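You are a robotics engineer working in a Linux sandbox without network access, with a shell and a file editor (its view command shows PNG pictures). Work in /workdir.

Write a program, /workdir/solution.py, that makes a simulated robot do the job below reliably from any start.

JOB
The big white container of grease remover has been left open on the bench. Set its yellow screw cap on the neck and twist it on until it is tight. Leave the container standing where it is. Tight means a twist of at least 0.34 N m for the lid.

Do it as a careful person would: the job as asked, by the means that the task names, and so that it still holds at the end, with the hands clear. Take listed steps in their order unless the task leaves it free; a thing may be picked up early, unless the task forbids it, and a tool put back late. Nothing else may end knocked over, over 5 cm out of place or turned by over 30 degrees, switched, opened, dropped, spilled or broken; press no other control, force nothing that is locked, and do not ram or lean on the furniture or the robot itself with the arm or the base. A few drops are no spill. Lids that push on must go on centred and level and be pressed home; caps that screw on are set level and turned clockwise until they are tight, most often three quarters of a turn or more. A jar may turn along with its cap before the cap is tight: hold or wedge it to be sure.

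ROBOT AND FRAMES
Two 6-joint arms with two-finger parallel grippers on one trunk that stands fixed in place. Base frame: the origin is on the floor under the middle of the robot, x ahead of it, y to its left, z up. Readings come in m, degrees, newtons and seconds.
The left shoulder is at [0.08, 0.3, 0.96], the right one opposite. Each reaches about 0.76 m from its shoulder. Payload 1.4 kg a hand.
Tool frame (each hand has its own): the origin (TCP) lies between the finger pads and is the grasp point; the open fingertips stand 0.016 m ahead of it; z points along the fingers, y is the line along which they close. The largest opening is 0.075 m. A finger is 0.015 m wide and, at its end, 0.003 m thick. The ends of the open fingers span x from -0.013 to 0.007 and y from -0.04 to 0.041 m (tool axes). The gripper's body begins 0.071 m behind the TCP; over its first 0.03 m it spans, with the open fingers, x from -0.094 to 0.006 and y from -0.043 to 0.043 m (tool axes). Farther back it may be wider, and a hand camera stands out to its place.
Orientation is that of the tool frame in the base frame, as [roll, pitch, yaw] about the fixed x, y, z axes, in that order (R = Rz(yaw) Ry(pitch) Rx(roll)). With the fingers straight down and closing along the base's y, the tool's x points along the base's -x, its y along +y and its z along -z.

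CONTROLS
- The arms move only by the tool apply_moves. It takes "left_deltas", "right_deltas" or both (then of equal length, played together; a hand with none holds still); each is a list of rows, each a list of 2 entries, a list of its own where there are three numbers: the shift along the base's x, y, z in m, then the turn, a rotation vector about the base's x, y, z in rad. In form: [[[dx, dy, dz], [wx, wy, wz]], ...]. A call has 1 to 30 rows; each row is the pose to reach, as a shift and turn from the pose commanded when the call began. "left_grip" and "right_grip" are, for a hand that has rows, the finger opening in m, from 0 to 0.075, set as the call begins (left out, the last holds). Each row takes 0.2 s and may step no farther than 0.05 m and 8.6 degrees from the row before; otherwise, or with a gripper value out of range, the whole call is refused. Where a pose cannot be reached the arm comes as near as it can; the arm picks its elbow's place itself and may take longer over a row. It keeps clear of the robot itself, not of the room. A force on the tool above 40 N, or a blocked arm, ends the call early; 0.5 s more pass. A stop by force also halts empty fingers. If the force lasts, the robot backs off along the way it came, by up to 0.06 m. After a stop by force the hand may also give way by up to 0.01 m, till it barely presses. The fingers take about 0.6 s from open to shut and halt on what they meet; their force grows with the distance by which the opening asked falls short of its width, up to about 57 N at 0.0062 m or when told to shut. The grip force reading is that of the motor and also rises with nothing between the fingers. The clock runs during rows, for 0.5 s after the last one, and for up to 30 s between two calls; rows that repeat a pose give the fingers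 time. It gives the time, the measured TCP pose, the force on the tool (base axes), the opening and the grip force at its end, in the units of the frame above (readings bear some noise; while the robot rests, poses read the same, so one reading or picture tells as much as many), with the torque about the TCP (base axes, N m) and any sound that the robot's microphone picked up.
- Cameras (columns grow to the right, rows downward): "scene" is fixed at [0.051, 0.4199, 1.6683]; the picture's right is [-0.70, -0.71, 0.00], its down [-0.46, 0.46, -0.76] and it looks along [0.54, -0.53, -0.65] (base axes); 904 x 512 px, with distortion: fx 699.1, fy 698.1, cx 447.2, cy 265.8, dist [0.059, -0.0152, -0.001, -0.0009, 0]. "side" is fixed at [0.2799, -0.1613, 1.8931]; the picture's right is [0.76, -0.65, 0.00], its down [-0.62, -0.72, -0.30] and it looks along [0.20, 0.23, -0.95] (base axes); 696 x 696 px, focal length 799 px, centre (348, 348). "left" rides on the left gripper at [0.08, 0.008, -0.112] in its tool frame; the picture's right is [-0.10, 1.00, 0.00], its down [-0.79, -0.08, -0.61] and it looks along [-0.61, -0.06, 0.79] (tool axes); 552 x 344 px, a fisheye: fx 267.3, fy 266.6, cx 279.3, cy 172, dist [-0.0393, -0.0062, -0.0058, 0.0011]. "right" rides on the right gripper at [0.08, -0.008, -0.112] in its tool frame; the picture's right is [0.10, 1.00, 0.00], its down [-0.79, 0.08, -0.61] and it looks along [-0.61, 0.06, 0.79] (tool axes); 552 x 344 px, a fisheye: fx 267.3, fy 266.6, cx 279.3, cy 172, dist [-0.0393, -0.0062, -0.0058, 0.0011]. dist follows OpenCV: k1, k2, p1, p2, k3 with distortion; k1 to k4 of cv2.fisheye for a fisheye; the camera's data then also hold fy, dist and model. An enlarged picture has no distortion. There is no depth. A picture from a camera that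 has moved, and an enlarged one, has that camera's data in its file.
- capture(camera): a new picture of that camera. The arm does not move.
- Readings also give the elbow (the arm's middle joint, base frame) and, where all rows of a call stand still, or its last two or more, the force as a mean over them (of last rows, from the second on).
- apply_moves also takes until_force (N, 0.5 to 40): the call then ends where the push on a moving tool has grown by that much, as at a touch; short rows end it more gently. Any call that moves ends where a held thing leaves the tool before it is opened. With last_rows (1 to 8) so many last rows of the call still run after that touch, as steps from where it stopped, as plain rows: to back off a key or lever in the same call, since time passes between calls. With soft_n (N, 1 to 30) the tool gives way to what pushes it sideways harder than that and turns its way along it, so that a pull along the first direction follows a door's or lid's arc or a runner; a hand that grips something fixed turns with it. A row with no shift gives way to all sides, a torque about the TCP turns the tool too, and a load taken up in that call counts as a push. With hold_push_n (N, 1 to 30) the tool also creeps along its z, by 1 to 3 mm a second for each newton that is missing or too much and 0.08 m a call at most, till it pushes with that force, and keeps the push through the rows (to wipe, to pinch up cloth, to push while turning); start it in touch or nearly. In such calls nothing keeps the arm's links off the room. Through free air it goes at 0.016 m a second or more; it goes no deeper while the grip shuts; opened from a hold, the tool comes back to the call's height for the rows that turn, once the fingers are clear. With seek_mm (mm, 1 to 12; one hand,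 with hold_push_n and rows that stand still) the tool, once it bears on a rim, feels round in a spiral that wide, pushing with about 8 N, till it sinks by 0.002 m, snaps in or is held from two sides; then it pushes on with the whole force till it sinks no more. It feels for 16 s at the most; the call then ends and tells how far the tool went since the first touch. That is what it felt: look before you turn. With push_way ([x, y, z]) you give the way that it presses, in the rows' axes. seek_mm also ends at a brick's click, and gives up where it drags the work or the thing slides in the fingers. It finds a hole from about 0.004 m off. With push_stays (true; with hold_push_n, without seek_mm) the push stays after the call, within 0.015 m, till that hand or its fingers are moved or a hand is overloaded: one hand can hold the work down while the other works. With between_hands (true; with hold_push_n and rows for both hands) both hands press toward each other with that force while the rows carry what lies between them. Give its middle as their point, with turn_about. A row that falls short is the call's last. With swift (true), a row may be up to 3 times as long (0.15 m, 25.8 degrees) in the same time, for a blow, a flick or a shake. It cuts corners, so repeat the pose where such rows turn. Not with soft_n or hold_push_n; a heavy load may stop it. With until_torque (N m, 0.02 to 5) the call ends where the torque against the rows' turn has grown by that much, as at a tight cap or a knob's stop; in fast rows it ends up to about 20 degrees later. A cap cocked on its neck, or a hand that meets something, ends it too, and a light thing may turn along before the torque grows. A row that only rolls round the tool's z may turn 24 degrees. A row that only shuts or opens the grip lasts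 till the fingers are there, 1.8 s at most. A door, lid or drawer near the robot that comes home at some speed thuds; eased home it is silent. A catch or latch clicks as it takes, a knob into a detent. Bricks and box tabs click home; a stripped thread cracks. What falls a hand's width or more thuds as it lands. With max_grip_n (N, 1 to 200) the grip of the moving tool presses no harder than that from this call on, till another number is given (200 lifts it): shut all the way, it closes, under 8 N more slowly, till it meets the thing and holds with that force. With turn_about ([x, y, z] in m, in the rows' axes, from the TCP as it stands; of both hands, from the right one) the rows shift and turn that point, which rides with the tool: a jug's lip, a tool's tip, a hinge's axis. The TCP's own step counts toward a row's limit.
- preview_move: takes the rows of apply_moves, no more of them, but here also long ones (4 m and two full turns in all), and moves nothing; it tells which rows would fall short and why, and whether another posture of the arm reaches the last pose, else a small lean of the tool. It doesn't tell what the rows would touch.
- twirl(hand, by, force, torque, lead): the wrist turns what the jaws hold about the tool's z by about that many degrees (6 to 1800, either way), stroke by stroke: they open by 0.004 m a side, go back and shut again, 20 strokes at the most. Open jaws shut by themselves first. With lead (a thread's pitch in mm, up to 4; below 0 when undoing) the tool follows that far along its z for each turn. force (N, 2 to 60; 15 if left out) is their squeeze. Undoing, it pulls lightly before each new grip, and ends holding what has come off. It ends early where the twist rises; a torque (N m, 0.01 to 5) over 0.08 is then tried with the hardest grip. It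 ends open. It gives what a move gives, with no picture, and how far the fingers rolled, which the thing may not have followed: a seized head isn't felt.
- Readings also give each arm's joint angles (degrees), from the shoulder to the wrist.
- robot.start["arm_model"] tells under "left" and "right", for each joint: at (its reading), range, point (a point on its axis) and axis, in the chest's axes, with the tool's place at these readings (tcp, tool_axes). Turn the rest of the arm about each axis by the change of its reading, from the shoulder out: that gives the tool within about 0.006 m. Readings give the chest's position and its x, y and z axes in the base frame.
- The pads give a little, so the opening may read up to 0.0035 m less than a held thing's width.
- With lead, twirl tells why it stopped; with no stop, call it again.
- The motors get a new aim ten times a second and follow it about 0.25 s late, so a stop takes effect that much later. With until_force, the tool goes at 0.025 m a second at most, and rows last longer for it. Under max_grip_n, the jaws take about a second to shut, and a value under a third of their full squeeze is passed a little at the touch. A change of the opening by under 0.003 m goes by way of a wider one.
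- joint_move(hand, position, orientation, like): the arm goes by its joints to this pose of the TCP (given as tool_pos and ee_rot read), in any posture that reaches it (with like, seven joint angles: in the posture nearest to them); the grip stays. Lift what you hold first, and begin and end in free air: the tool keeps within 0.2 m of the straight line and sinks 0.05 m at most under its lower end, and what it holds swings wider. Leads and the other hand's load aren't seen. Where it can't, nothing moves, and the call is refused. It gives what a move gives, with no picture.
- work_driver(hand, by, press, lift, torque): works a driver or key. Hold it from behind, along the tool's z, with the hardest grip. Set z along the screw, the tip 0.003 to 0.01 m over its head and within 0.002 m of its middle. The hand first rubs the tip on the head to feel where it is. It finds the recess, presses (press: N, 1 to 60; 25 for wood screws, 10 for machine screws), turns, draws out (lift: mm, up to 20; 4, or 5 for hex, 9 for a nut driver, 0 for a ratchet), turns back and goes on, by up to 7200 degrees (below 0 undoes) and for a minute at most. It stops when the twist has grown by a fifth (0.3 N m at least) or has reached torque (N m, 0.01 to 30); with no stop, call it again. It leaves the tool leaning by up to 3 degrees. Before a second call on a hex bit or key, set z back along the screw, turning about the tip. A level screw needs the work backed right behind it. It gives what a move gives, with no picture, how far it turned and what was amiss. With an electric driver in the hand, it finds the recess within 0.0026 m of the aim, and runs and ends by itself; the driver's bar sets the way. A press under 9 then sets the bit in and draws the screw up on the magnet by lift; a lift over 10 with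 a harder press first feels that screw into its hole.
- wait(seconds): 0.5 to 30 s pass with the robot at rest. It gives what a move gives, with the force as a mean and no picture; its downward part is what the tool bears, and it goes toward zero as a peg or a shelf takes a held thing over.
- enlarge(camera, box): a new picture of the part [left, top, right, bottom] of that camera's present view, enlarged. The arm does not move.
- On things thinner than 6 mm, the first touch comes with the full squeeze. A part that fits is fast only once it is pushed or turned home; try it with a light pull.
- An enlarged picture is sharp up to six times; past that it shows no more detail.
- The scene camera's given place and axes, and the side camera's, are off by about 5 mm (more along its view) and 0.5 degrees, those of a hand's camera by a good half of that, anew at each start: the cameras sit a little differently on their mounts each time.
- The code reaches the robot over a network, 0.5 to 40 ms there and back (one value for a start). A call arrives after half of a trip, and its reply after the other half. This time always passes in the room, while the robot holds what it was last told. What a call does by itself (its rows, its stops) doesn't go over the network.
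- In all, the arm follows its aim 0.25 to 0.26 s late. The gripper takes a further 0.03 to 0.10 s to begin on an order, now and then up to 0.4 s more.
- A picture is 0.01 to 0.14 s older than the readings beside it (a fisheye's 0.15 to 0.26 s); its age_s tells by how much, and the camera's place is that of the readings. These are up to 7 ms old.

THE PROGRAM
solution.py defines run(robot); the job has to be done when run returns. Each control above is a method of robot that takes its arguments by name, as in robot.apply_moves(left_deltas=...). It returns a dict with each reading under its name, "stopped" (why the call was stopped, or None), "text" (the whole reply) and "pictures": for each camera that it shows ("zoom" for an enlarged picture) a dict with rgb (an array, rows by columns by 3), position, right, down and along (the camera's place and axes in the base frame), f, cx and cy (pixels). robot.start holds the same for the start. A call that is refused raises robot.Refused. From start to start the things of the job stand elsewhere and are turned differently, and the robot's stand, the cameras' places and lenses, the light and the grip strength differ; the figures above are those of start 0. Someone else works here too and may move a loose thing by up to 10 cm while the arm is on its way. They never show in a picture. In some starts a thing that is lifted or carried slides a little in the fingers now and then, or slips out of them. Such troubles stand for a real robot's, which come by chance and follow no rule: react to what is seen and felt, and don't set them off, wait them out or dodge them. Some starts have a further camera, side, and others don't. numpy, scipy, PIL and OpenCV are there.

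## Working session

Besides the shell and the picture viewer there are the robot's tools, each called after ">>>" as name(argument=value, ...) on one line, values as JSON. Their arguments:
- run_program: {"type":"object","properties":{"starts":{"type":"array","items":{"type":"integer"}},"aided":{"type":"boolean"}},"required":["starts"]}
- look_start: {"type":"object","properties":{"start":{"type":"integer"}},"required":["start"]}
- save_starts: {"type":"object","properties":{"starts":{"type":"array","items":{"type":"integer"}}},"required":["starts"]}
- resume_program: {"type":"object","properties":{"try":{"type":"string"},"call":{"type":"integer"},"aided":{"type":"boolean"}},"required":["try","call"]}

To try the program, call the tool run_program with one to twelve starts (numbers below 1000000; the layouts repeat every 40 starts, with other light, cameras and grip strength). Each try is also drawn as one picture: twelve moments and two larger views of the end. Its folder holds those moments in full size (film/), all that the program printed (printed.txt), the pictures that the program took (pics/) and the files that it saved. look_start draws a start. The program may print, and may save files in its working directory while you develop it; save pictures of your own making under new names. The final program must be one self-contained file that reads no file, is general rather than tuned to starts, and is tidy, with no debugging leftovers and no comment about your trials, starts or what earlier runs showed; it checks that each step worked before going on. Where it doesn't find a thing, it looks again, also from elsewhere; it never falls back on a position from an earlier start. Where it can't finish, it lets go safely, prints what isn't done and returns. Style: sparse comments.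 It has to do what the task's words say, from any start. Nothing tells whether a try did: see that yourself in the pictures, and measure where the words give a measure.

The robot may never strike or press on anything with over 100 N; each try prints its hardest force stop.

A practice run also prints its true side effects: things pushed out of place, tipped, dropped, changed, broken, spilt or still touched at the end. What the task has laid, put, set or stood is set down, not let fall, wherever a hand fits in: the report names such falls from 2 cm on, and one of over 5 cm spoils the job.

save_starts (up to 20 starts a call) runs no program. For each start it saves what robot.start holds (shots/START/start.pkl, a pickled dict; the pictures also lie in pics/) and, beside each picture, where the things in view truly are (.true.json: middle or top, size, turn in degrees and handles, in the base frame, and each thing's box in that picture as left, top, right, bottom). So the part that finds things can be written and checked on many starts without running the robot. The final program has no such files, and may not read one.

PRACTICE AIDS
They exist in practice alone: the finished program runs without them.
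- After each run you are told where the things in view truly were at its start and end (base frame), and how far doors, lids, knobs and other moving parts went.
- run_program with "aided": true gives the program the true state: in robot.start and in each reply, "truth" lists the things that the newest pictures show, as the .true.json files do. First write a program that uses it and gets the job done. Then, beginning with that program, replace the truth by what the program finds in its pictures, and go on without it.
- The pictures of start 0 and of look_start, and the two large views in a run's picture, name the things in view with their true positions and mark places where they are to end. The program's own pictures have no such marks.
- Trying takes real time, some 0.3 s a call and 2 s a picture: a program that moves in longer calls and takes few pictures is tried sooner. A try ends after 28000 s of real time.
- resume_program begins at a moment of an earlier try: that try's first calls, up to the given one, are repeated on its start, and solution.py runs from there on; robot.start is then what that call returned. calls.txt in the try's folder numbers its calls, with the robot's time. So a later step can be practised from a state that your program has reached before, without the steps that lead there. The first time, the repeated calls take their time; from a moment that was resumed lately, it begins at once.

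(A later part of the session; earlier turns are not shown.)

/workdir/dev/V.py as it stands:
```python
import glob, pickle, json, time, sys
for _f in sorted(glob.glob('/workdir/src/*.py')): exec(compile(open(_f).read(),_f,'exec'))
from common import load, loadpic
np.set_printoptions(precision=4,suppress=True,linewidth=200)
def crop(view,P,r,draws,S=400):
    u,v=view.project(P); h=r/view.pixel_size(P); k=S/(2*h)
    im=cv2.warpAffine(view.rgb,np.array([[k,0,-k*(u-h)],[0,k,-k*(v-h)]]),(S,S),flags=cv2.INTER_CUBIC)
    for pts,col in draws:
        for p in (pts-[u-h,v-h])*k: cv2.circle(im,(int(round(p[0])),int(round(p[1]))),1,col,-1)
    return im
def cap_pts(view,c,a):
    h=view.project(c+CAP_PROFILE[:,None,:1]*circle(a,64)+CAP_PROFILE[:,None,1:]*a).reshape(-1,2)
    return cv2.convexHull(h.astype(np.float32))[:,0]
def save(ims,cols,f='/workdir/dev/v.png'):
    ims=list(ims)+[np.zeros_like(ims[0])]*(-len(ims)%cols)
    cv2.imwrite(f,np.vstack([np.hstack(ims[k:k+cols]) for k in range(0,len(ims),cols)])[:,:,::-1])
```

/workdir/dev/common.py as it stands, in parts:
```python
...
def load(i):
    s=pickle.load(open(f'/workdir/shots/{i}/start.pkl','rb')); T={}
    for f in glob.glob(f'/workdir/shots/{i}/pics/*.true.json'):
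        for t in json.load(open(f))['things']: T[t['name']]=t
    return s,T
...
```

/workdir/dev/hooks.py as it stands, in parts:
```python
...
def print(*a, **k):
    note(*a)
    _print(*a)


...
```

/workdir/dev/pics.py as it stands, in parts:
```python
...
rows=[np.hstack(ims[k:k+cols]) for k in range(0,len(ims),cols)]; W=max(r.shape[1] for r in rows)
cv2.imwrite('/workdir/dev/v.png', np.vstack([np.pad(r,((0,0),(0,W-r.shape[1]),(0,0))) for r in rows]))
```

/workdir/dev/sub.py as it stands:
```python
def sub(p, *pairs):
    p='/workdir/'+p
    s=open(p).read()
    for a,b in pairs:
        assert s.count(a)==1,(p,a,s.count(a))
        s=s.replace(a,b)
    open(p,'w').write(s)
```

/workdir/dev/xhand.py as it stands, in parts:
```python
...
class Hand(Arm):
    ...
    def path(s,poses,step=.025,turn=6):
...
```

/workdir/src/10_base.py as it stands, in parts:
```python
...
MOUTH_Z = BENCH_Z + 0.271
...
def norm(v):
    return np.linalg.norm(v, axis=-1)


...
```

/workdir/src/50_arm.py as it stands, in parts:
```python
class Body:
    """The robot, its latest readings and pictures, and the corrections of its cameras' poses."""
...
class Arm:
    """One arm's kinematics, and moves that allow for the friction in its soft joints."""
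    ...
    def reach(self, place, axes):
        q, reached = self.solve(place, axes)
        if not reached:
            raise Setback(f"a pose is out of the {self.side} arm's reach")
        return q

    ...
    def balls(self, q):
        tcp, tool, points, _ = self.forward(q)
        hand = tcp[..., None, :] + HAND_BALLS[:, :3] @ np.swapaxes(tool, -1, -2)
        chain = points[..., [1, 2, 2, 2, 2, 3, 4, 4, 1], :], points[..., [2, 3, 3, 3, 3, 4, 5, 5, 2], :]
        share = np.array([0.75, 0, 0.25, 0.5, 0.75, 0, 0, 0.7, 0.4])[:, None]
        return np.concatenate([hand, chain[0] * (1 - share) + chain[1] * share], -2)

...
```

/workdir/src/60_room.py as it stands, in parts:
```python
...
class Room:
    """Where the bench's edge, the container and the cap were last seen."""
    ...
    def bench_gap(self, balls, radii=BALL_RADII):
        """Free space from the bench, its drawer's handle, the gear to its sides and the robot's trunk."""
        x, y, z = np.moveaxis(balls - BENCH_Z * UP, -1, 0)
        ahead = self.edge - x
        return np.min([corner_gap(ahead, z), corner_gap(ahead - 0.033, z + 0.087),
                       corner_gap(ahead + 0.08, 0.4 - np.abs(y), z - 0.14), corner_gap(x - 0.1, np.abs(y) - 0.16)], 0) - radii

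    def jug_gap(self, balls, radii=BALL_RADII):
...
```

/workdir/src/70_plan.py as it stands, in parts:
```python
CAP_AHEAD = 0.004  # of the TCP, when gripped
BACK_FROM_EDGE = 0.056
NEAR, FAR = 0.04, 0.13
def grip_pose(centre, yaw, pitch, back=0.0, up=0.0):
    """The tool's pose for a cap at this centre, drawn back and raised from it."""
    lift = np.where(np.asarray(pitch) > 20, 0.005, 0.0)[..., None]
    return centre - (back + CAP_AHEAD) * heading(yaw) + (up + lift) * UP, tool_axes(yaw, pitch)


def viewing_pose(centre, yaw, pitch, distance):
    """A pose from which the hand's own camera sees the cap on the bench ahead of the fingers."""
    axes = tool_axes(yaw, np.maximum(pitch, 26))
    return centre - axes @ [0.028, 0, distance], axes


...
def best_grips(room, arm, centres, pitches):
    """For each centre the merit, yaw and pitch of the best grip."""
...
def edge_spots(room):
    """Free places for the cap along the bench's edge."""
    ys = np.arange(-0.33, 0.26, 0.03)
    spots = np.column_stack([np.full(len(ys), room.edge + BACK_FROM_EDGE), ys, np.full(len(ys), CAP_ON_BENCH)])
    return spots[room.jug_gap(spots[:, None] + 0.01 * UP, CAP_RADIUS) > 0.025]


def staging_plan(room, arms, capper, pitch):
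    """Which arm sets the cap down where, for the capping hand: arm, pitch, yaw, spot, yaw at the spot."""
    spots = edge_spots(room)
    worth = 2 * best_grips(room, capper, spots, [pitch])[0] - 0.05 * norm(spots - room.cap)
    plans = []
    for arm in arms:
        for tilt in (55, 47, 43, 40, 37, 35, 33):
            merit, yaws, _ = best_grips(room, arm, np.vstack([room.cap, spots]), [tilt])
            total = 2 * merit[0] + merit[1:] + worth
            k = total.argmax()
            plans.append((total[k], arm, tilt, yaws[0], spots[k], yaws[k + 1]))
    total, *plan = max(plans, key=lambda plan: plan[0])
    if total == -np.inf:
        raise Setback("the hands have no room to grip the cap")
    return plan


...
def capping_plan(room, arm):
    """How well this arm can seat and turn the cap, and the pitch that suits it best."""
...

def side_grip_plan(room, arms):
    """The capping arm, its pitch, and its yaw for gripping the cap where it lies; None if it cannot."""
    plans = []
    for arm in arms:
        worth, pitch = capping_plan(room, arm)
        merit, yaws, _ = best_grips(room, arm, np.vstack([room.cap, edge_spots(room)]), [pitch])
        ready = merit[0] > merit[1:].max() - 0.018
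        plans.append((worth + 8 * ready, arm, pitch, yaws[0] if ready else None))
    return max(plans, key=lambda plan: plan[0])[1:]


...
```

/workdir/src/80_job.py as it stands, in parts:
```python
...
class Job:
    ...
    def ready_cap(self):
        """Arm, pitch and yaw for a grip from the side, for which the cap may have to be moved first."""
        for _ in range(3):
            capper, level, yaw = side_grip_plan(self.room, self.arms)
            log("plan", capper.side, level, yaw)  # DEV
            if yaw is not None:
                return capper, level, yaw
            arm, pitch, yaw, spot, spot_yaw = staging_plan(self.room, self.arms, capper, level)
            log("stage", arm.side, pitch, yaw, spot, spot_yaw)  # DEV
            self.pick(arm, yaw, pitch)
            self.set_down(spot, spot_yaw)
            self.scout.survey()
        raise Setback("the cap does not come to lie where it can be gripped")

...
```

```bash
cd /workdir && grep "survey\|plan\|stage\|Setback" runs/034_start230019/log.txt | cut -c1-150; for r in runs/034*; do echo $r $(grep "stroke" $r/log.txt | tail -2 | awk '{printf "%.0f %.2f %.0f | ", $3,$4,$5}') $(grep -c stage $r/log.txt); done; cat dev/t9.py
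```

```text
  > survey 0.5780000000000003 [0.6888 0.0233 1.071 ] 192 False [ 0.6788 -0.2187  0.811 ] ['side', 'scene']
  > plan left 2 None
  > stage right 47 7.488018197268225 [ 0.634 -0.15   0.811] 14.64525171209883
  > survey 0.5780000000000003 [0.6888 0.0233 1.071 ] 192 False [ 0.6354 -0.1513  0.811 ] ['side', 'scene']
  > plan left 2 None
  > stage right 55 14.490639817477064 [ 0.634 -0.15   0.811] 14.64525171209883
  > survey 0.5780000000000003 [0.6888 0.0233 1.071 ] 198 False [ 0.6385 -0.1496  0.811 ] ['side', 'scene']
  > plan left 2 None
  > stage right 55 14.57475385941825 [ 0.634 -0.15   0.811] 14.64525171209883
  > survey 0.5780000000000003 [0.6888 0.0233 1.071 ] 198 False [ 0.6367 -0.1498  0.811 ] ['side', 'scene']
Setback: the cap does not come to lie where it can be gripped.
  > survey 0.5780000000000003 [0.6888 0.0233 1.071 ] 198 False [ 0.6367 -0.1497  0.811 ] ['side', 'scene']
  > plan left 2 None
  > stage right 55 14.607082702976706 [ 0.634 -0.15   0.811] 14.64525171209883
  > survey 0.5780000000000003 [0.6888 0.0233 1.071 ] 198 False [ 0.6353 -0.1501  0.811 ] ['side', 'scene']
  > plan left 2 None
  > stage right 55 14.604546027596522 [ 0.634 -0.15   0.811] 14.64525171209883
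  > survey 0.5780000000000003 [0.6888 0.0233 1.071 ] 192 False [ 0.6353 -0.1499  0.811 ] ['side', 'scene']
  > plan left 2 None
  > stage right 55 14.622705555918387 [ 0.634 -0.15   0.811] 14.64525171209883
  > survey 0.5780000000000003 [0.6888 0.0233 1.071 ] 198 False [ 0.6331 -0.1505  0.811 ] ['side', 'scene']
Setback: the cap does not come to lie where it can be gripped.
  > survey 0.5780000000000003 [0.6888 0.0233 1.071 ] 198 False [ 0.6331 -0.1504  0.811 ] ['side', 'scene']
  > plan left 2 -14.163641275446395
  > survey 0.5780000000000003 [0.6871 0.0234 1.071 ] 186 True None ['side', 'scene']
runs/034_start120016 266 0.47 18 | 275 0.48 27 | 1
runs/034_start123437 261 0.44 9 | 270 0.49 18 | 1
runs/034_start230019 264 0.46 15 | 276 0.45 27 | 6
runs/034_start340025 263 0.46 15 | 278 0.49 30 | 1
runs/034_start450026 262 0.47 15 | 267 0.50 21 | 1
runs/034_start560027 241 0.05 0 | 270 0.50 21 | 1
runs/034_start654359 269 0.45 18 | 278 0.47 27 | 1
runs/034_start670030 261 0.50 15 | 267 0.48 21 | 1
runs/034_start777764 240 0.10 0 | 269 0.49 21 | 1
runs/034_start780033 262 0.47 18 | 268 0.55 24 | 1
runs/034_start890034 265 0.46 15 | 274 0.50 24 | 1
runs/034_start911116 243 0.08 0 | 265 0.45 21 | 1
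from V import *
log=lambda *a:None
class R: pass
Body.dev=lambda *a:None
for i in map(int,sys.argv[1:]) if len(sys.argv)>1 else range(40):
    s,T=load(i); r=R(); r.start=s; b=Body(r); A={k:Arm(b,k) for k in ('left','right')}; t=time.time()
    room=Room(); d=T.get('tool drawer'); room.edge=d['handles'][0][0]+.023 if d else .58; j=T['grease remover container']
    room.mouth=np.r_[j['centre'][:2],MOUTH_Z]; room.yaw=j['yaw']; room.cap=np.array(T['lid']['centre'])
    o=f'{i:2d}'; P={k:capping_plan(room,a) for k,a in A.items()}; o+=' '+' '.join(f'{k[0]}:{w:.0f}/{p}' for k,(w,p) in P.items())
    a,ph,y=side_grip_plan(room,list(A.values())); other=A['left' if a.side=='right' else 'right']
    w,tp,f,l=turning_plan(room,a,.003); o+=f' {a.side[0]} turn p{tp} {f-l:.0f} direct {y is not None}'
    try:
        if y is None:
            aa,tilt,y0,spot,y1=staging_plan(room,A.values(),a,ph); o+=f' {aa.side[0]} p{tilt} {y0-aa.facing(room.cap):.0f} {room.cap[1]:.2f}->{spot[1]:.2f}'
            oo=A['left' if aa.side=='right' else 'right']
            o+=f' r{len(level_route(room,aa,grip_pose(room.cap,y0,tilt,up=.03),grip_pose(spot,y1,tilt,up=.03),oo.balls(oo.rest)))}'
            room.cap=spot; a,ph,y=side_grip_plan(room,list(A.values())); other=A['left' if a.side=='right' else 'right']; o+=' '+a.side[0]
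        path=level_route(room,a,grip_pose(room.cap,y,ph,up=.11),standoff_pose(room.mouth,a.facing(room.mouth),ph),other.balls(other.rest)); o+=f' route {len(path)}'
        stroke = a.solve(*grip_pose(room.mouth, a.facing(room.mouth) + np.array([-30, 0, 30]), ph))[0]
        busy=a.balls(np.vstack([path[::3],stroke,a.solve(*viewing_pose(room.cap,y,ph,FAR))[0]]))
        W=watching_postures(room,other,a.facing(room.mouth),busy,[s['pictures'][c]['position'] for c in ('side','scene')]); 
        p,Rr=other.forward(W[0])[:2]; L=p+Rr@other.lens; v=room.mouth+.02*UP-L
        o+=f' watch {len(W)} D{norm(v):.2f} el{np.degrees(np.arcsin(-unit(v)[2])):.0f} az{bearing(v)-a.facing(room.mouth):.0f} gap{room.gap(other.balls(W[0]),busy):.3f}'
        o+=f' {len(free_route(room,other,W[0],a.balls(a.rest)))}'
        rr=free_route(room,a,a.reach(*viewing_pose(room.cap,y,ph,FAR)),other.balls(W[0])); o+=f' view {len(rr)} gap{room.gap(a.balls(rr),other.balls(W[0])).min():.3f} minx{a.forward(rr)[0][:,0].min():.2f} minz{a.forward(rr)[0][:,2].min():.2f}'
        for up in (0,):
            tp=turning_plan(room,a,.003)[1]; q=a.solve(*grip_pose(room.mouth+CAP_SEATED*UP,a.facing(room.mouth),tp,.09,.02)); o+=f' rfc {q[1]}'
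    except (Setback,IndexError,TypeError) as e: o+=' '+str(e)
    print(o,round(time.time()-t,1),flush=True)
```

```bash
cd /workdir && cat > dev/t23.py <<'E'
from V import *
log=lambda *a:None
class R: pass
Body.dev=lambda *a:None
s,T=load(19); r=R(); r.start=s; b=Body(r); A={k:Arm(b,k) for k in ('left','right')}
room=Room(); room.edge=.578; room.mouth=np.array([0.6888,0.0233,1.071]); room.yaw=198
sp=edge_spots(room); print(sp[:,1]); 
for dx in (-.004,0,.002,.004,.008,.012):
    print(dx,best_grips(room,A['left'],sp+[dx,0,0],[2])[0].round(3))
print([capping_plan(room,a) for a in A.values()])
print(best_grips(room,A['right'],sp,[capping_plan(room,A['right'])[1]])[0].round(3))
E
python dev/t23.py
```

```text
[-0.33 -0.3  -0.27 -0.24 -0.21 -0.18 -0.15 -0.12  0.15  0.18  0.21  0.24]
-0.004 [ -inf  -inf  -inf  -inf  -inf  -inf 0.096 0.069 0.101 0.106 0.105 0.103]
0 [ -inf  -inf  -inf  -inf  -inf  -inf 0.088 0.059 0.092 0.099 0.099 0.097]
0.002 [ -inf  -inf  -inf  -inf  -inf  -inf 0.079 0.053 0.087 0.096 0.096 0.094]
0.004 [ -inf  -inf  -inf  -inf  -inf  -inf  -inf 0.048 0.082 0.092 0.093 0.092]
0.008 [ -inf  -inf  -inf  -inf  -inf  -inf  -inf 0.036 0.073 0.085 0.086 0.086]
0.012 [-inf -inf -inf -inf -inf -inf -inf -inf -inf -inf -inf -inf]
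[(np.float64(78.4), np.int64(2)), (np.float64(67.69298052728038), np.int64(2))]
[0.097 0.097 0.097 0.097 0.099 0.099 0.098 0.067 0.076  -inf  -inf  -inf]
```

```bash
cd /workdir && python - <<'E'
import sys; sys.path.insert(0,'dev')
from sub import sub
sub('src/70_plan.py',
('BACK_FROM_EDGE = 0.056','BACK_FROM_EDGE = 0.051'),
('''    worth = 2 * best_grips(room, capper, spots, [pitch])[0] - 0.05 * norm(spots - room.cap)
''','''    worth = sum(best_grips(room, capper, spots + [overshoot, 0, 0], [pitch])[0] for overshoot in (0, 0.008))
    worth -= 0.05 * norm(spots - room.cap)
'''),
('def side_grip_plan(room, arms):','def side_grip_plan(room, arms, enough):'),
('ready = merit[0] > merit[1:].max() - 0.018','ready = merit[0] > min(merit[1:].max() - 0.018, enough)'))
sub('src/80_job.py',
('''        for _ in range(3):
            capper, level, yaw = side_grip_plan(self.room, self.arms)
''','''        for enough in (0.085, 0.055, 0.02):
            capper, level, yaw = side_grip_plan(self.room, self.arms, enough)
'''))
sub('dev/t9.py',("a,ph,y=side_grip_plan(room,list(A.values())); other=A['left' if a.side=='right' else 'right']\n","a,ph,y=side_grip_plan(room,list(A.values()),.085); other=A['left' if a.side=='right' else 'right']\n"),
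("room.cap=spot; a,ph,y=side_grip_plan(room,list(A.values()));","room.cap=spot+[.005,-.004,0]; a,ph,y=side_grip_plan(room,list(A.values()),.055);"))
E
export OMP_NUM_THREADS=1; (python dev/t9.py $(seq 0 19) > /tmp/a.txt &  python dev/t9.py $(seq 20 39) > /tmp/b.txt; wait); cat /tmp/a.txt /tmp/b.txt | cut -c1-175
```

```text
 0 l:88/8 r:81/2 l turn p8 60 direct False r p47 40 -0.05->-0.06 r4 l route 21 watch 494 D0.48 el34 az98 gap0.085 23 view 20 gap0.021 minx0.40 minz0.86 rfc True 2.2
 1 l:88/8 r:-22/2 l turn p8 60 direct False l p43 48 0.13->0.12 r4 l route 13 watch 605 D0.39 el30 az90 gap0.071 25 view 21 gap0.062 minx0.41 minz0.89 rfc True 3.3
 2 l:84/5 r:-22/2 l turn p8 60 direct True route 18 watch 758 D0.38 el39 az99 gap0.077 24 view 18 gap0.036 minx0.41 minz0.85 rfc True 1.0
 3 l:88/8 r:-22/2 l turn p8 60 direct False l p55 0 0.05->0.06 r4 l route 16 watch 622 D0.49 el34 az72 gap0.061 24 view 22 gap0.050 minx0.40 minz0.88 rfc True 3.1
 4 l:68/2 r:-22/2 l turn p3 60 direct False r p47 0 -0.09->0.03 r8 l route 14 watch 780 D0.37 el33 az97 gap0.091 23 view 20 gap0.033 minx0.41 minz0.86 rfc True 3.1
 5 l:31/2 r:-22/2 l turn p1 50 direct False r p40 -16 0.03->0.03 r4 l route 13 watch 791 D0.37 el33 az96 gap0.094 23 view 19 gap0.033 minx0.41 minz0.87 rfc True 3.1
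 6 l:88/8 r:31/2 l turn p8 60 direct False r p47 0 -0.09->-0.03 r8 l route 17 watch 723 D0.39 el33 az99 gap0.084 21 view 21 gap0.027 minx0.40 minz0.86 rfc True 2.5
 7 l:85/8 r:87/8 r turn p8 60 direct False r p43 0 -0.18->-0.18 r4 r route 16 watch 779 D0.30 el22 az-82 gap0.075 20 view 18 gap0.043 minx0.40 minz0.88 rfc True 2.4
 8 l:87/8 r:74/2 l turn p8 60 direct False r p40 0 -0.09->-0.03 r10 l route 17 watch 645 D0.39 el27 az88 gap0.069 24 view 20 gap0.027 minx0.40 minz0.86 rfc True 2.7
 9 l:85/5 r:88/8 r turn p8 60 direct False r p55 0 -0.24->-0.24 r4 r route 15 watch 776 D0.31 el30 az-101 gap0.056 22 view 22 gap0.063 minx0.40 minz0.85 rfc True 2.4
10 l:88/8 r:-22/2 l turn p8 60 direct False l p43 0 -0.02->0.03 r4 l route 17 watch 694 D0.36 el34 az101 gap0.064 23 view 20 gap0.051 minx0.41 minz0.88 rfc True 2.8
11 l:88/8 r:-22/2 l turn p8 60 direct False r p37 0 0.06->0.06 r4 l route 18 watch 579 D0.39 el27 az104 gap0.074 24 view 20 gap0.029 minx0.32 minz0.86 rfc True 2.8
12 l:70/2 r:88/8 r turn p8 60 direct False r p47 0 -0.28->-0.27 r4 r route 17 watch 815 D0.35 el37 az-99 gap0.077 22 view 22 gap0.074 minx0.41 minz0.85 rfc True 2.4
13 l:87/8 r:88/8 r turn p8 60 direct False r p55 0 -0.20->-0.18 r4 r route 18 watch 687 D0.29 el30 az-104 gap0.077 19 view 22 gap0.066 minx0.40 minz0.86 rfc True 2.1
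14 l:88/8 r:83/5 l turn p8 60 direct True route 19 watch 534 D0.44 el28 az103 gap0.073 20 view 18 gap0.010 minx0.41 minz0.88 rfc True 0.9
15 l:82/2 r:72/2 l turn p8 60 direct False r p47 16 -0.15->-0.12 r4 l route 16 watch 718 D0.40 el33 az116 gap0.109 22 view 18 gap0.010 minx0.42 minz0.86 rfc True 3.2
16 l:88/8 r:13/2 l turn p8 60 direct False r p47 0 -0.09->-0.09 r4 l route 17 watch 717 D0.39 el33 az99 gap0.081 21 view 19 gap0.025 minx0.41 minz0.83 rfc True 2.3
17 l:85/8 r:88/8 r turn p8 60 direct False r p47 40 -0.19->-0.18 r4 r route 16 watch 781 D0.30 el22 az-83 gap0.075 20 view 22 gap0.066 minx0.40 minz0.86 rfc True 2.3
18 l:52/2 r:-22/2 l turn p1 50 direct False r p47 0 -0.09->0.03 r8 l route 13 watch 791 D0.46 el37 az76 gap0.079 23 view 19 gap0.033 minx0.41 minz0.87 rfc True 3.2
19 l:78/2 r:61/2 l turn p8 60 direct False r p47 0 -0.21->-0.12 r6 l route 18 watch 703 D0.40 el32 az113 gap0.092 22 view 18 gap0.028 minx0.41 minz0.83 rfc True 3.7
20 l:74/2 r:-22/2 l turn p8 60 direct False r p37 0 -0.14->-0.09 r8 l route 18 watch 717 D0.42 el33 az100 gap0.105 26 view 17 gap0.011 minx0.41 minz0.86 rfc True 3.3
21 l:82/2 r:87/8 r turn p8 60 direct False r p55 0 -0.30->-0.21 r6 r route 18 watch 810 D0.31 el29 az-98 gap0.060 22 view 22 gap0.061 minx0.40 minz0.85 rfc True 2.5
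22 l:75/2 r:-22/2 l turn p8 60 direct False r p47 0 -0.08->-0.06 r4 l route 15 watch 766 D0.45 el29 az97 gap0.101 22 view 17 gap0.013 minx0.41 minz0.86 rfc True 3.2
23 l:70/2 r:-22/2 l turn p5 60 direct False r p33 0 -0.09->-0.06 r8 l route 17 watch 712 D0.42 el33 az100 gap0.104 26 view 17 gap0.013 minx0.41 minz0.86 rfc True 3.3
24 l:88/8 r:80/2 l turn p8 60 direct False r p43 48 0.01->-0.06 r4 l route 19 watch 593 D0.39 el30 az105 gap0.078 21 view 20 gap0.021 minx0.40 minz0.89 rfc True 2.7
25 l:88/8 r:31/2 l turn p8 60 direct False r p47 0 0.03->0.03 r4 l route 19 watch 560 D0.42 el34 az104 gap0.070 23 view 20 gap0.026 minx0.32 minz0.85 rfc True 2.5
26 l:88/8 r:-22/2 l turn p8 60 direct False l p47 0 0.01->0.03 r4 l route 17 watch 625 D0.42 el33 az88 gap0.066 25 view 21 gap0.051 minx0.41 minz0.88 rfc True 2.8
27 l:88/8 r:-22/2 l turn p8 60 direct False l p55 0 0.00->0.06 r4 l route 18 watch 607 D0.36 el34 az104 gap0.066 25 view 20 gap0.026 minx0.32 minz0.85 rfc True 2.8
28 l:52/2 r:-22/2 l turn p1 50 direct False r p40 0 -0.07->-0.09 r4 l route 16 watch 761 D0.50 el35 az86 gap0.095 23 view 17 gap0.026 minx0.42 minz0.86 rfc True 2.8
29 l:88/8 r:61/2 l turn p8 60 direct False r p37 0 -0.14->-0.12 r6 l route 19 watch 681 D0.41 el34 az103 gap0.088 23 view 18 gap0.034 minx0.40 minz0.83 rfc True 2.8
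30 l:88/8 r:-22/2 l turn p8 60 direct False l p47 0 0.01->0.03 r4 l route 19 watch 636 D0.39 el35 az97 gap0.062 25 view 21 gap0.051 minx0.37 minz0.85 rfc True 2.8
31 l:88/8 r:-22/2 l turn p8 60 direct True route 17 watch 763 D0.32 el30 az103 gap0.069 22 view 20 gap0.017 minx0.41 minz0.87 rfc True 0.8
32 l:82/2 r:-22/2 l turn p8 60 direct False r p55 0 -0.08->-0.06 r4 l route 15 watch 794 D0.33 el29 az98 gap0.078 22 view 17 gap0.013 minx0.41 minz0.86 rfc True 2.9
33 l:88/8 r:80/2 l turn p8 60 direct False r p43 0 -0.14->-0.15 r6 l route 20 watch 657 D0.41 el27 az98 gap0.073 24 view 18 gap0.019 minx0.41 minz0.85 rfc True 2.3
34 l:88/8 r:54/2 l turn p8 60 direct False r p43 0 -0.09->-0.12 r4 l route 21 watch 689 D0.42 el34 az103 gap0.072 23 view 18 gap0.033 minx0.41 minz0.85 rfc True 2.5
35 l:76/2 r:-22/2 l turn p8 60 direct False r p55 0 -0.18->-0.09 r6 l route 14 watch 827 D0.32 el30 az101 gap0.072 22 view 17 gap0.011 minx0.41 minz0.86 rfc True 3.0
36 l:87/8 r:-22/2 l turn p8 60 direct False l p47 0 0.08->0.12 r4 l route 14 watch 553 D0.41 el29 az84 gap0.070 25 view 21 gap0.060 minx0.41 minz0.86 rfc True 3.2
37 l:88/8 r:-22/2 l turn p8 60 direct False r p40 0 0.03->0.03 r4 l route 18 watch 652 D0.40 el34 az94 gap0.066 25 view 21 gap0.051 minx0.40 minz0.82 rfc True 2.7
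38 l:72/2 r:-22/2 l turn p5 60 direct False r p55 0 -0.09->-0.06 r4 l route 16 watch 733 D0.38 el32 az94 gap0.088 23 view 17 gap0.013 minx0.41 minz0.86 rfc True 3.2
39 l:88/8 r:82/2 l turn p8 60 direct False r p55 0 -0.14->-0.15 r6 l route 19 watch 620 D0.38 el31 az105 gap0.083 21 view 18 gap0.001 minx0.41 minz0.88 rfc True 2.4
```

```bash
cd /workdir && cat > dev/t24.py <<'E'
from V import *
log=lambda *a:None
class R: pass
Body.dev=lambda *a:None
for i in map(int,sys.argv[1:]):
    s,T=load(i); r=R(); r.start=s; b=Body(r); A={k:Arm(b,k) for k in ('left','right')}
    room=Room(); d=T.get('tool drawer'); room.edge=d['handles'][0][0]+.023 if d else .58; j=T['grease remover container']
    room.mouth=np.r_[j['centre'][:2],MOUTH_Z]; room.yaw=j['yaw']; room.cap=np.array(T['lid']['centre'])
    a,ph,y=side_grip_plan(room,list(A.values()),.085)
    def show(a,y,ph):
        for name,pose in (('far',viewing_pose(room.cap,y,ph,FAR)),('near',viewing_pose(room.cap,y,ph,NEAR)),('grip',grip_pose(room.cap,y,ph))):
            B=a.balls(a.reach(*pose)); g=room.bench_gap(B)[6:]; print('  ',i,a.side,ph,name,'bench',round(g.min(),3),g.argmin()+6,(B[g.argmin()+6]-[room.edge,0,.8]).round(3),'jug',round(room.jug_gap(B),3),'minx',round(B[:18,0].min(),3))
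    if y is None:
        aa,tilt,y0,spot,y1=staging_plan(room,A.values(),a,ph); show(aa,y0,tilt)
        room.cap=spot+[.005,-.004,0]; a,ph,y=side_grip_plan(room,list(A.values()),.055)
    show(a,y,ph)
E
python dev/t24.py 39 14 15 20 23 0; grep -h -A1 "own" runs/03[1-4]*/log.txt | grep calibrate | awk '{print}' | python -c "
import sys,re,numpy as np
D=np.array([[float(x) for x in re.search(r'\[(.*?)\]',l)[1].split()] for l in sys.stdin]); print(D.mean(0),D.std(0),D.min(0),D.max(0))"
```

```text
   39 right 55 far bench 0.081 22 [-0.331 -0.276  0.237] jug 0.09 minx 0.211
   39 right 55 near bench 0.085 22 [-0.311 -0.27   0.209] jug 0.079 minx 0.248
   39 right 55 grip bench 0.046 6 [ 0.03  -0.177  0.064] jug 0.079 minx 0.248
   39 left 8 far bench 0.001 14 [-0.344  0.188  0.321] jug 0.123 minx 0.136
   39 left 8 near bench 0.02 22 [-0.353  0.219  0.223] jug 0.105 minx 0.174
   39 left 8 grip bench 0.015 22 [-0.347  0.209  0.203] jug 0.104 minx 0.186
   14 left 8 far bench 0.01 15 [-0.33   0.183  0.391] jug 0.087 minx 0.13
   14 left 8 near bench 0.03 14 [-0.309  0.183  0.298] jug 0.055 minx 0.171
   14 left 8 grip bench 0.023 22 [-0.344  0.218  0.212] jug 0.048 minx 0.191
   15 right 47 far bench 0.087 22 [-0.397 -0.287  0.251] jug 0.092 minx 0.179
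   15 right 47 near bench 0.074 6 [-0.028 -0.223  0.088] jug 0.043 minx 0.223
   15 right 47 grip bench 0.033 6 [-0.026 -0.222  0.044] jug 0.043 minx 0.232
   15 left 2 far bench 0.01 14 [-0.377  0.174  0.304] jug 0.096 minx 0.153
   15 left 2 near bench 0.023 22 [-0.394  0.217  0.212] jug 0.055 minx 0.191
   15 left 2 grip bench 0.019 22 [-0.389  0.209  0.188] jug 0.041 minx 0.2
   20 right 37 far bench 0.083 22 [-0.384 -0.279  0.24 ] jug 0.106 minx 0.204
   20 right 37 near bench 0.043 6 [ 0.041 -0.177  0.061] jug 0.084 minx 0.252
   20 right 37 grip bench 0.001 6 [ 0.052 -0.175  0.019] jug 0.078 minx 0.261
   20 left 2 far bench 0.011 14 [-0.379  0.184  0.312] jug 0.148 minx 0.151
   20 left 2 near bench 0.027 22 [-0.395  0.223  0.219] jug 0.088 minx 0.189
   20 left 2 grip bench 0.021 6 [-0.068 -0.083 -0.07 ] jug 0.078 minx 0.203
   23 right 33 far bench 0.077 22 [-0.385 -0.273  0.24 ] jug 0.093 minx 0.202
   23 right 33 near bench 0.031 6 [ 0.042 -0.139  0.049] jug 0.071 minx 0.249
   23 right 33 grip bench -0.009 6 [ 0.056 -0.135  0.009] jug 0.067 minx 0.26
   23 left 2 far bench 0.013 14 [-0.382  0.193  0.319] jug 0.141 minx 0.148
   23 left 2 near bench 0.032 22 [-0.395  0.228  0.225] jug 0.076 minx 0.188
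   23 left 2 grip bench 0.022 6 [-0.069 -0.058 -0.07 ] jug 0.067 minx 0.205
   0 right 47 far bench 0.081 22 [-0.336 -0.278  0.242] jug 0.101 minx 0.2
   0 right 47 near bench 0.07 6 [ 0.039 -0.183  0.088] jug 0.042 minx 0.225
   0 right 47 grip bench 0.026 6 [ 0.04  -0.18   0.044] jug 0.043 minx 0.232
   0 left 8 far bench 0.021 15 [-0.337  0.211  0.404] jug 0.079 minx 0.125
   0 left 8 near bench 0.035 14 [-0.31   0.199  0.31 ] jug 0.041 minx 0.17
   0 left 8 grip bench 0.023 10 [-0.019 -0.007  0.041] jug 0.041 minx 0.195
[-3.10774908  0.78671587 -1.85239852] [7.75686667 6.89699977 7.18913077] [-50.2 -17.8 -27.8] [11.9 18.7 24. ]
```

```bash
cd /workdir && cat > dev/t25.py <<'E'
import glob,cv2,numpy as np,sys
ims=[]
for r in sorted(glob.glob('runs/03[34]_*')):
    fs=sorted(glob.glob(r+'/pics/*_side.png')); a,b=cv2.imread(fs[1]),cv2.imread(fs[-1])
    a=cv2.GaussianBlur(a,(0,0),1.5).astype(float); b=cv2.GaussianBlur(b,(0,0),1.5).astype(float)
    d=np.abs(a-b*a.mean()/b.mean()).max(2)>28
    im=(a*.6).astype(np.uint8); im[d]=(0,0,255); im=cv2.resize(im,(320,int(320*im.shape[0]/im.shape[1])),interpolation=cv2.INTER_AREA)
    im=np.pad(im,((0,max(0,320-len(im))),(0,0),(0,0)))[:320]; cv2.putText(im,r[9:],(3,14),0,.5,(0,255,0),1); ims.append(im)
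cv2.imwrite('dev/v.png',np.vstack([np.hstack(ims[k:k+6]) for k in range(0,24,6)]))
E
python dev/t25.py
```

```text
(no output)
```

View /workdir/dev/v.png

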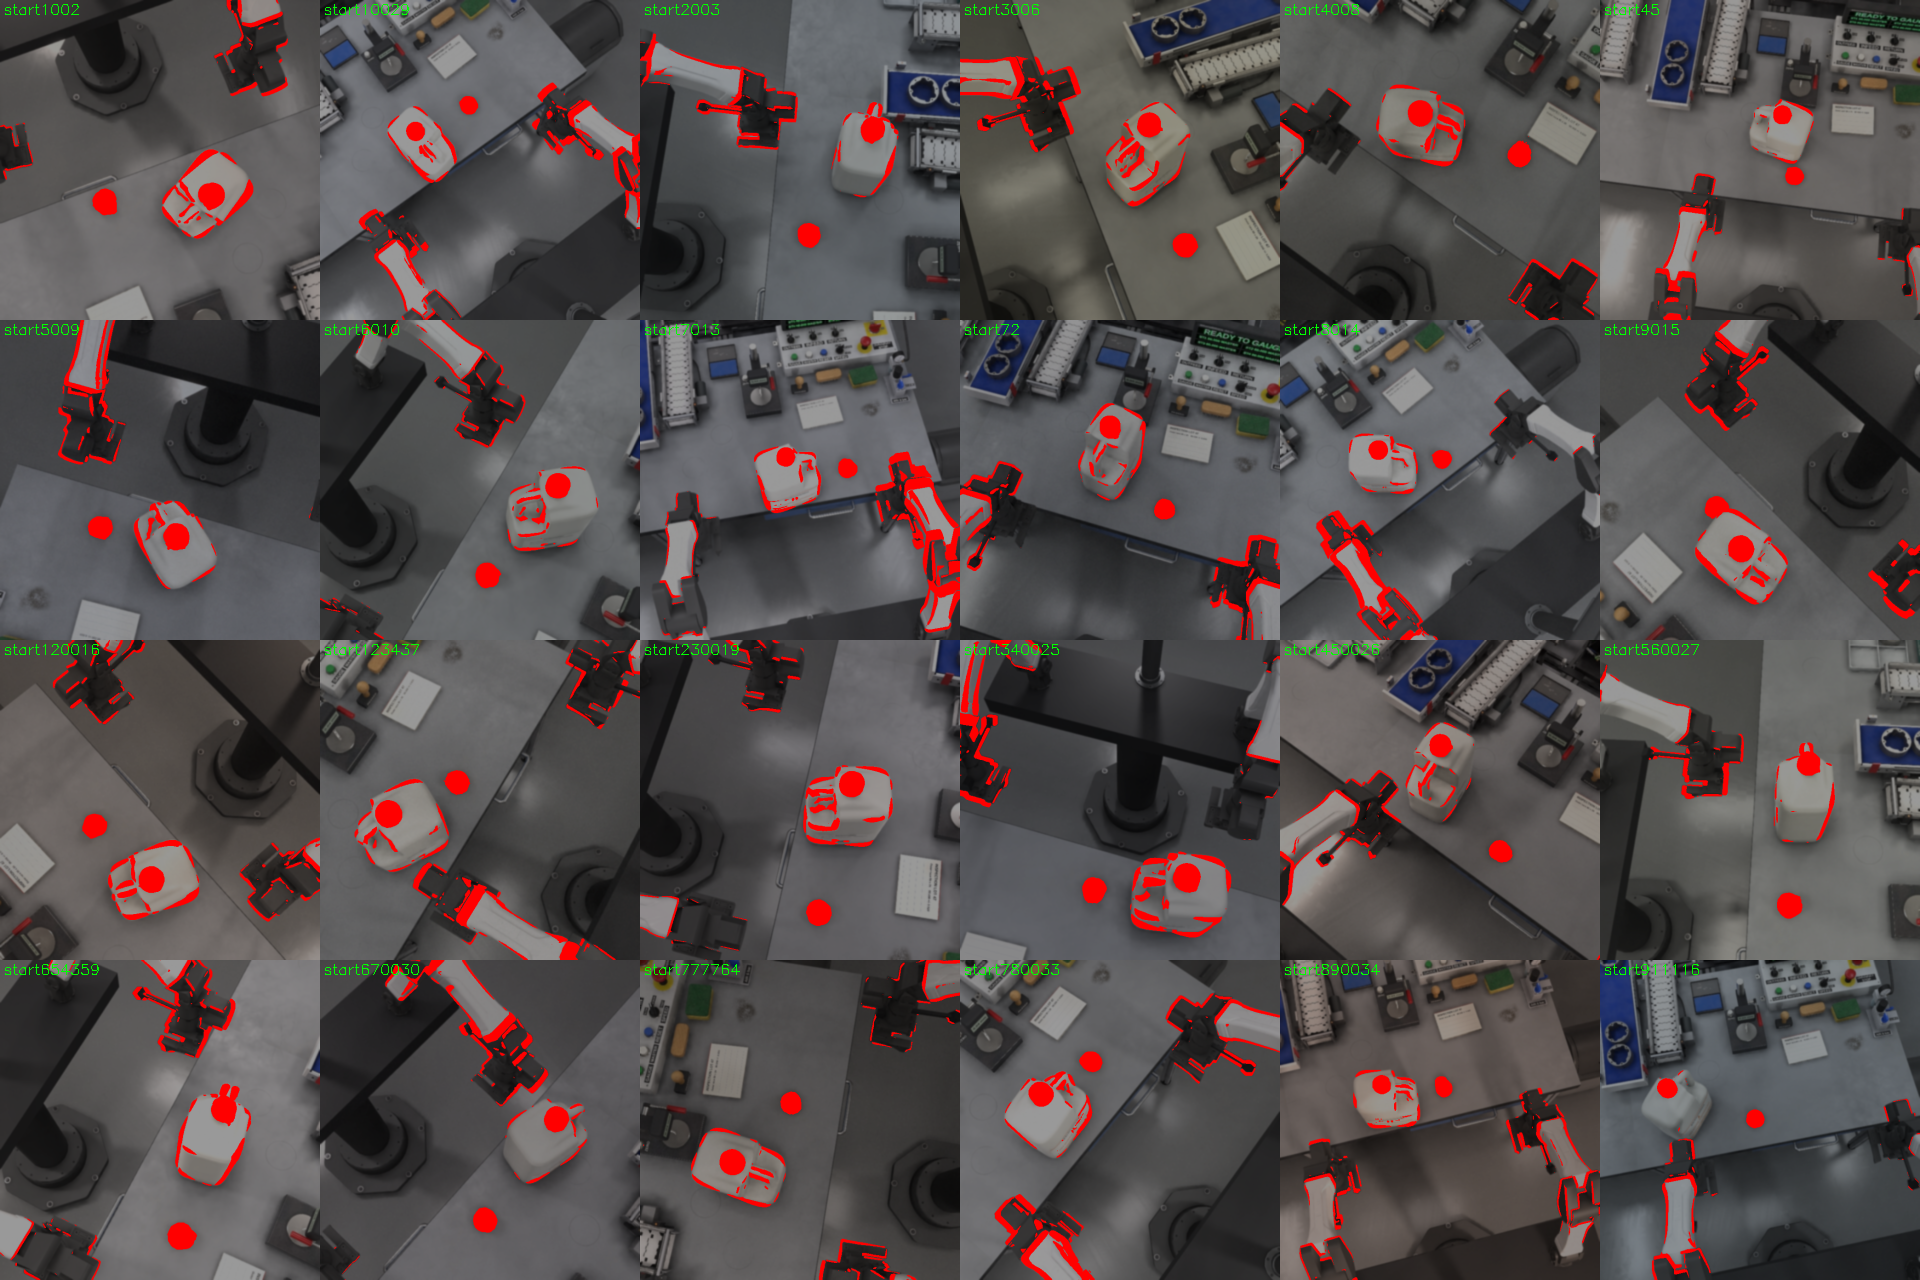

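```bash
cd /workdir && cat dev/build.py && cat > dev/f_noside.py <<'E'
_init = Body.__init__
def _noside(self, robot):
    _init(self, robot)
    self.fixed.remove("side")
Body.__init__ = _noside
E
python dev/build.py dev/f_noside.py; tail -8 solution.py
```

```text
import glob, sys, re
parts = [open(f).read().rstrip('\n') for f in sorted(glob.glob('/workdir/src/*.py'))]
text = '\n\n\n'.join(parts) + '\n'
if 'final' in sys.argv:
    text = ''.join(l for l in text.splitlines(True) if not l.rstrip().endswith('# DEV'))
else:
    text += open('/workdir/dev/hooks.py').read()
    for extra in sys.argv[1:]:
        text += '\n\n' + open(extra).read()
compile(text, 'solution.py', 'exec')
open('/workdir/solution.py', 'w').write(text)
print(len(text.splitlines()), 'lines')
1720 lines
    return job, extra


_init = Body.__init__
def _noside(self, robot):
    _init(self, robot)
    self.fixed.remove("side")
Body.__init__ = _noside
```

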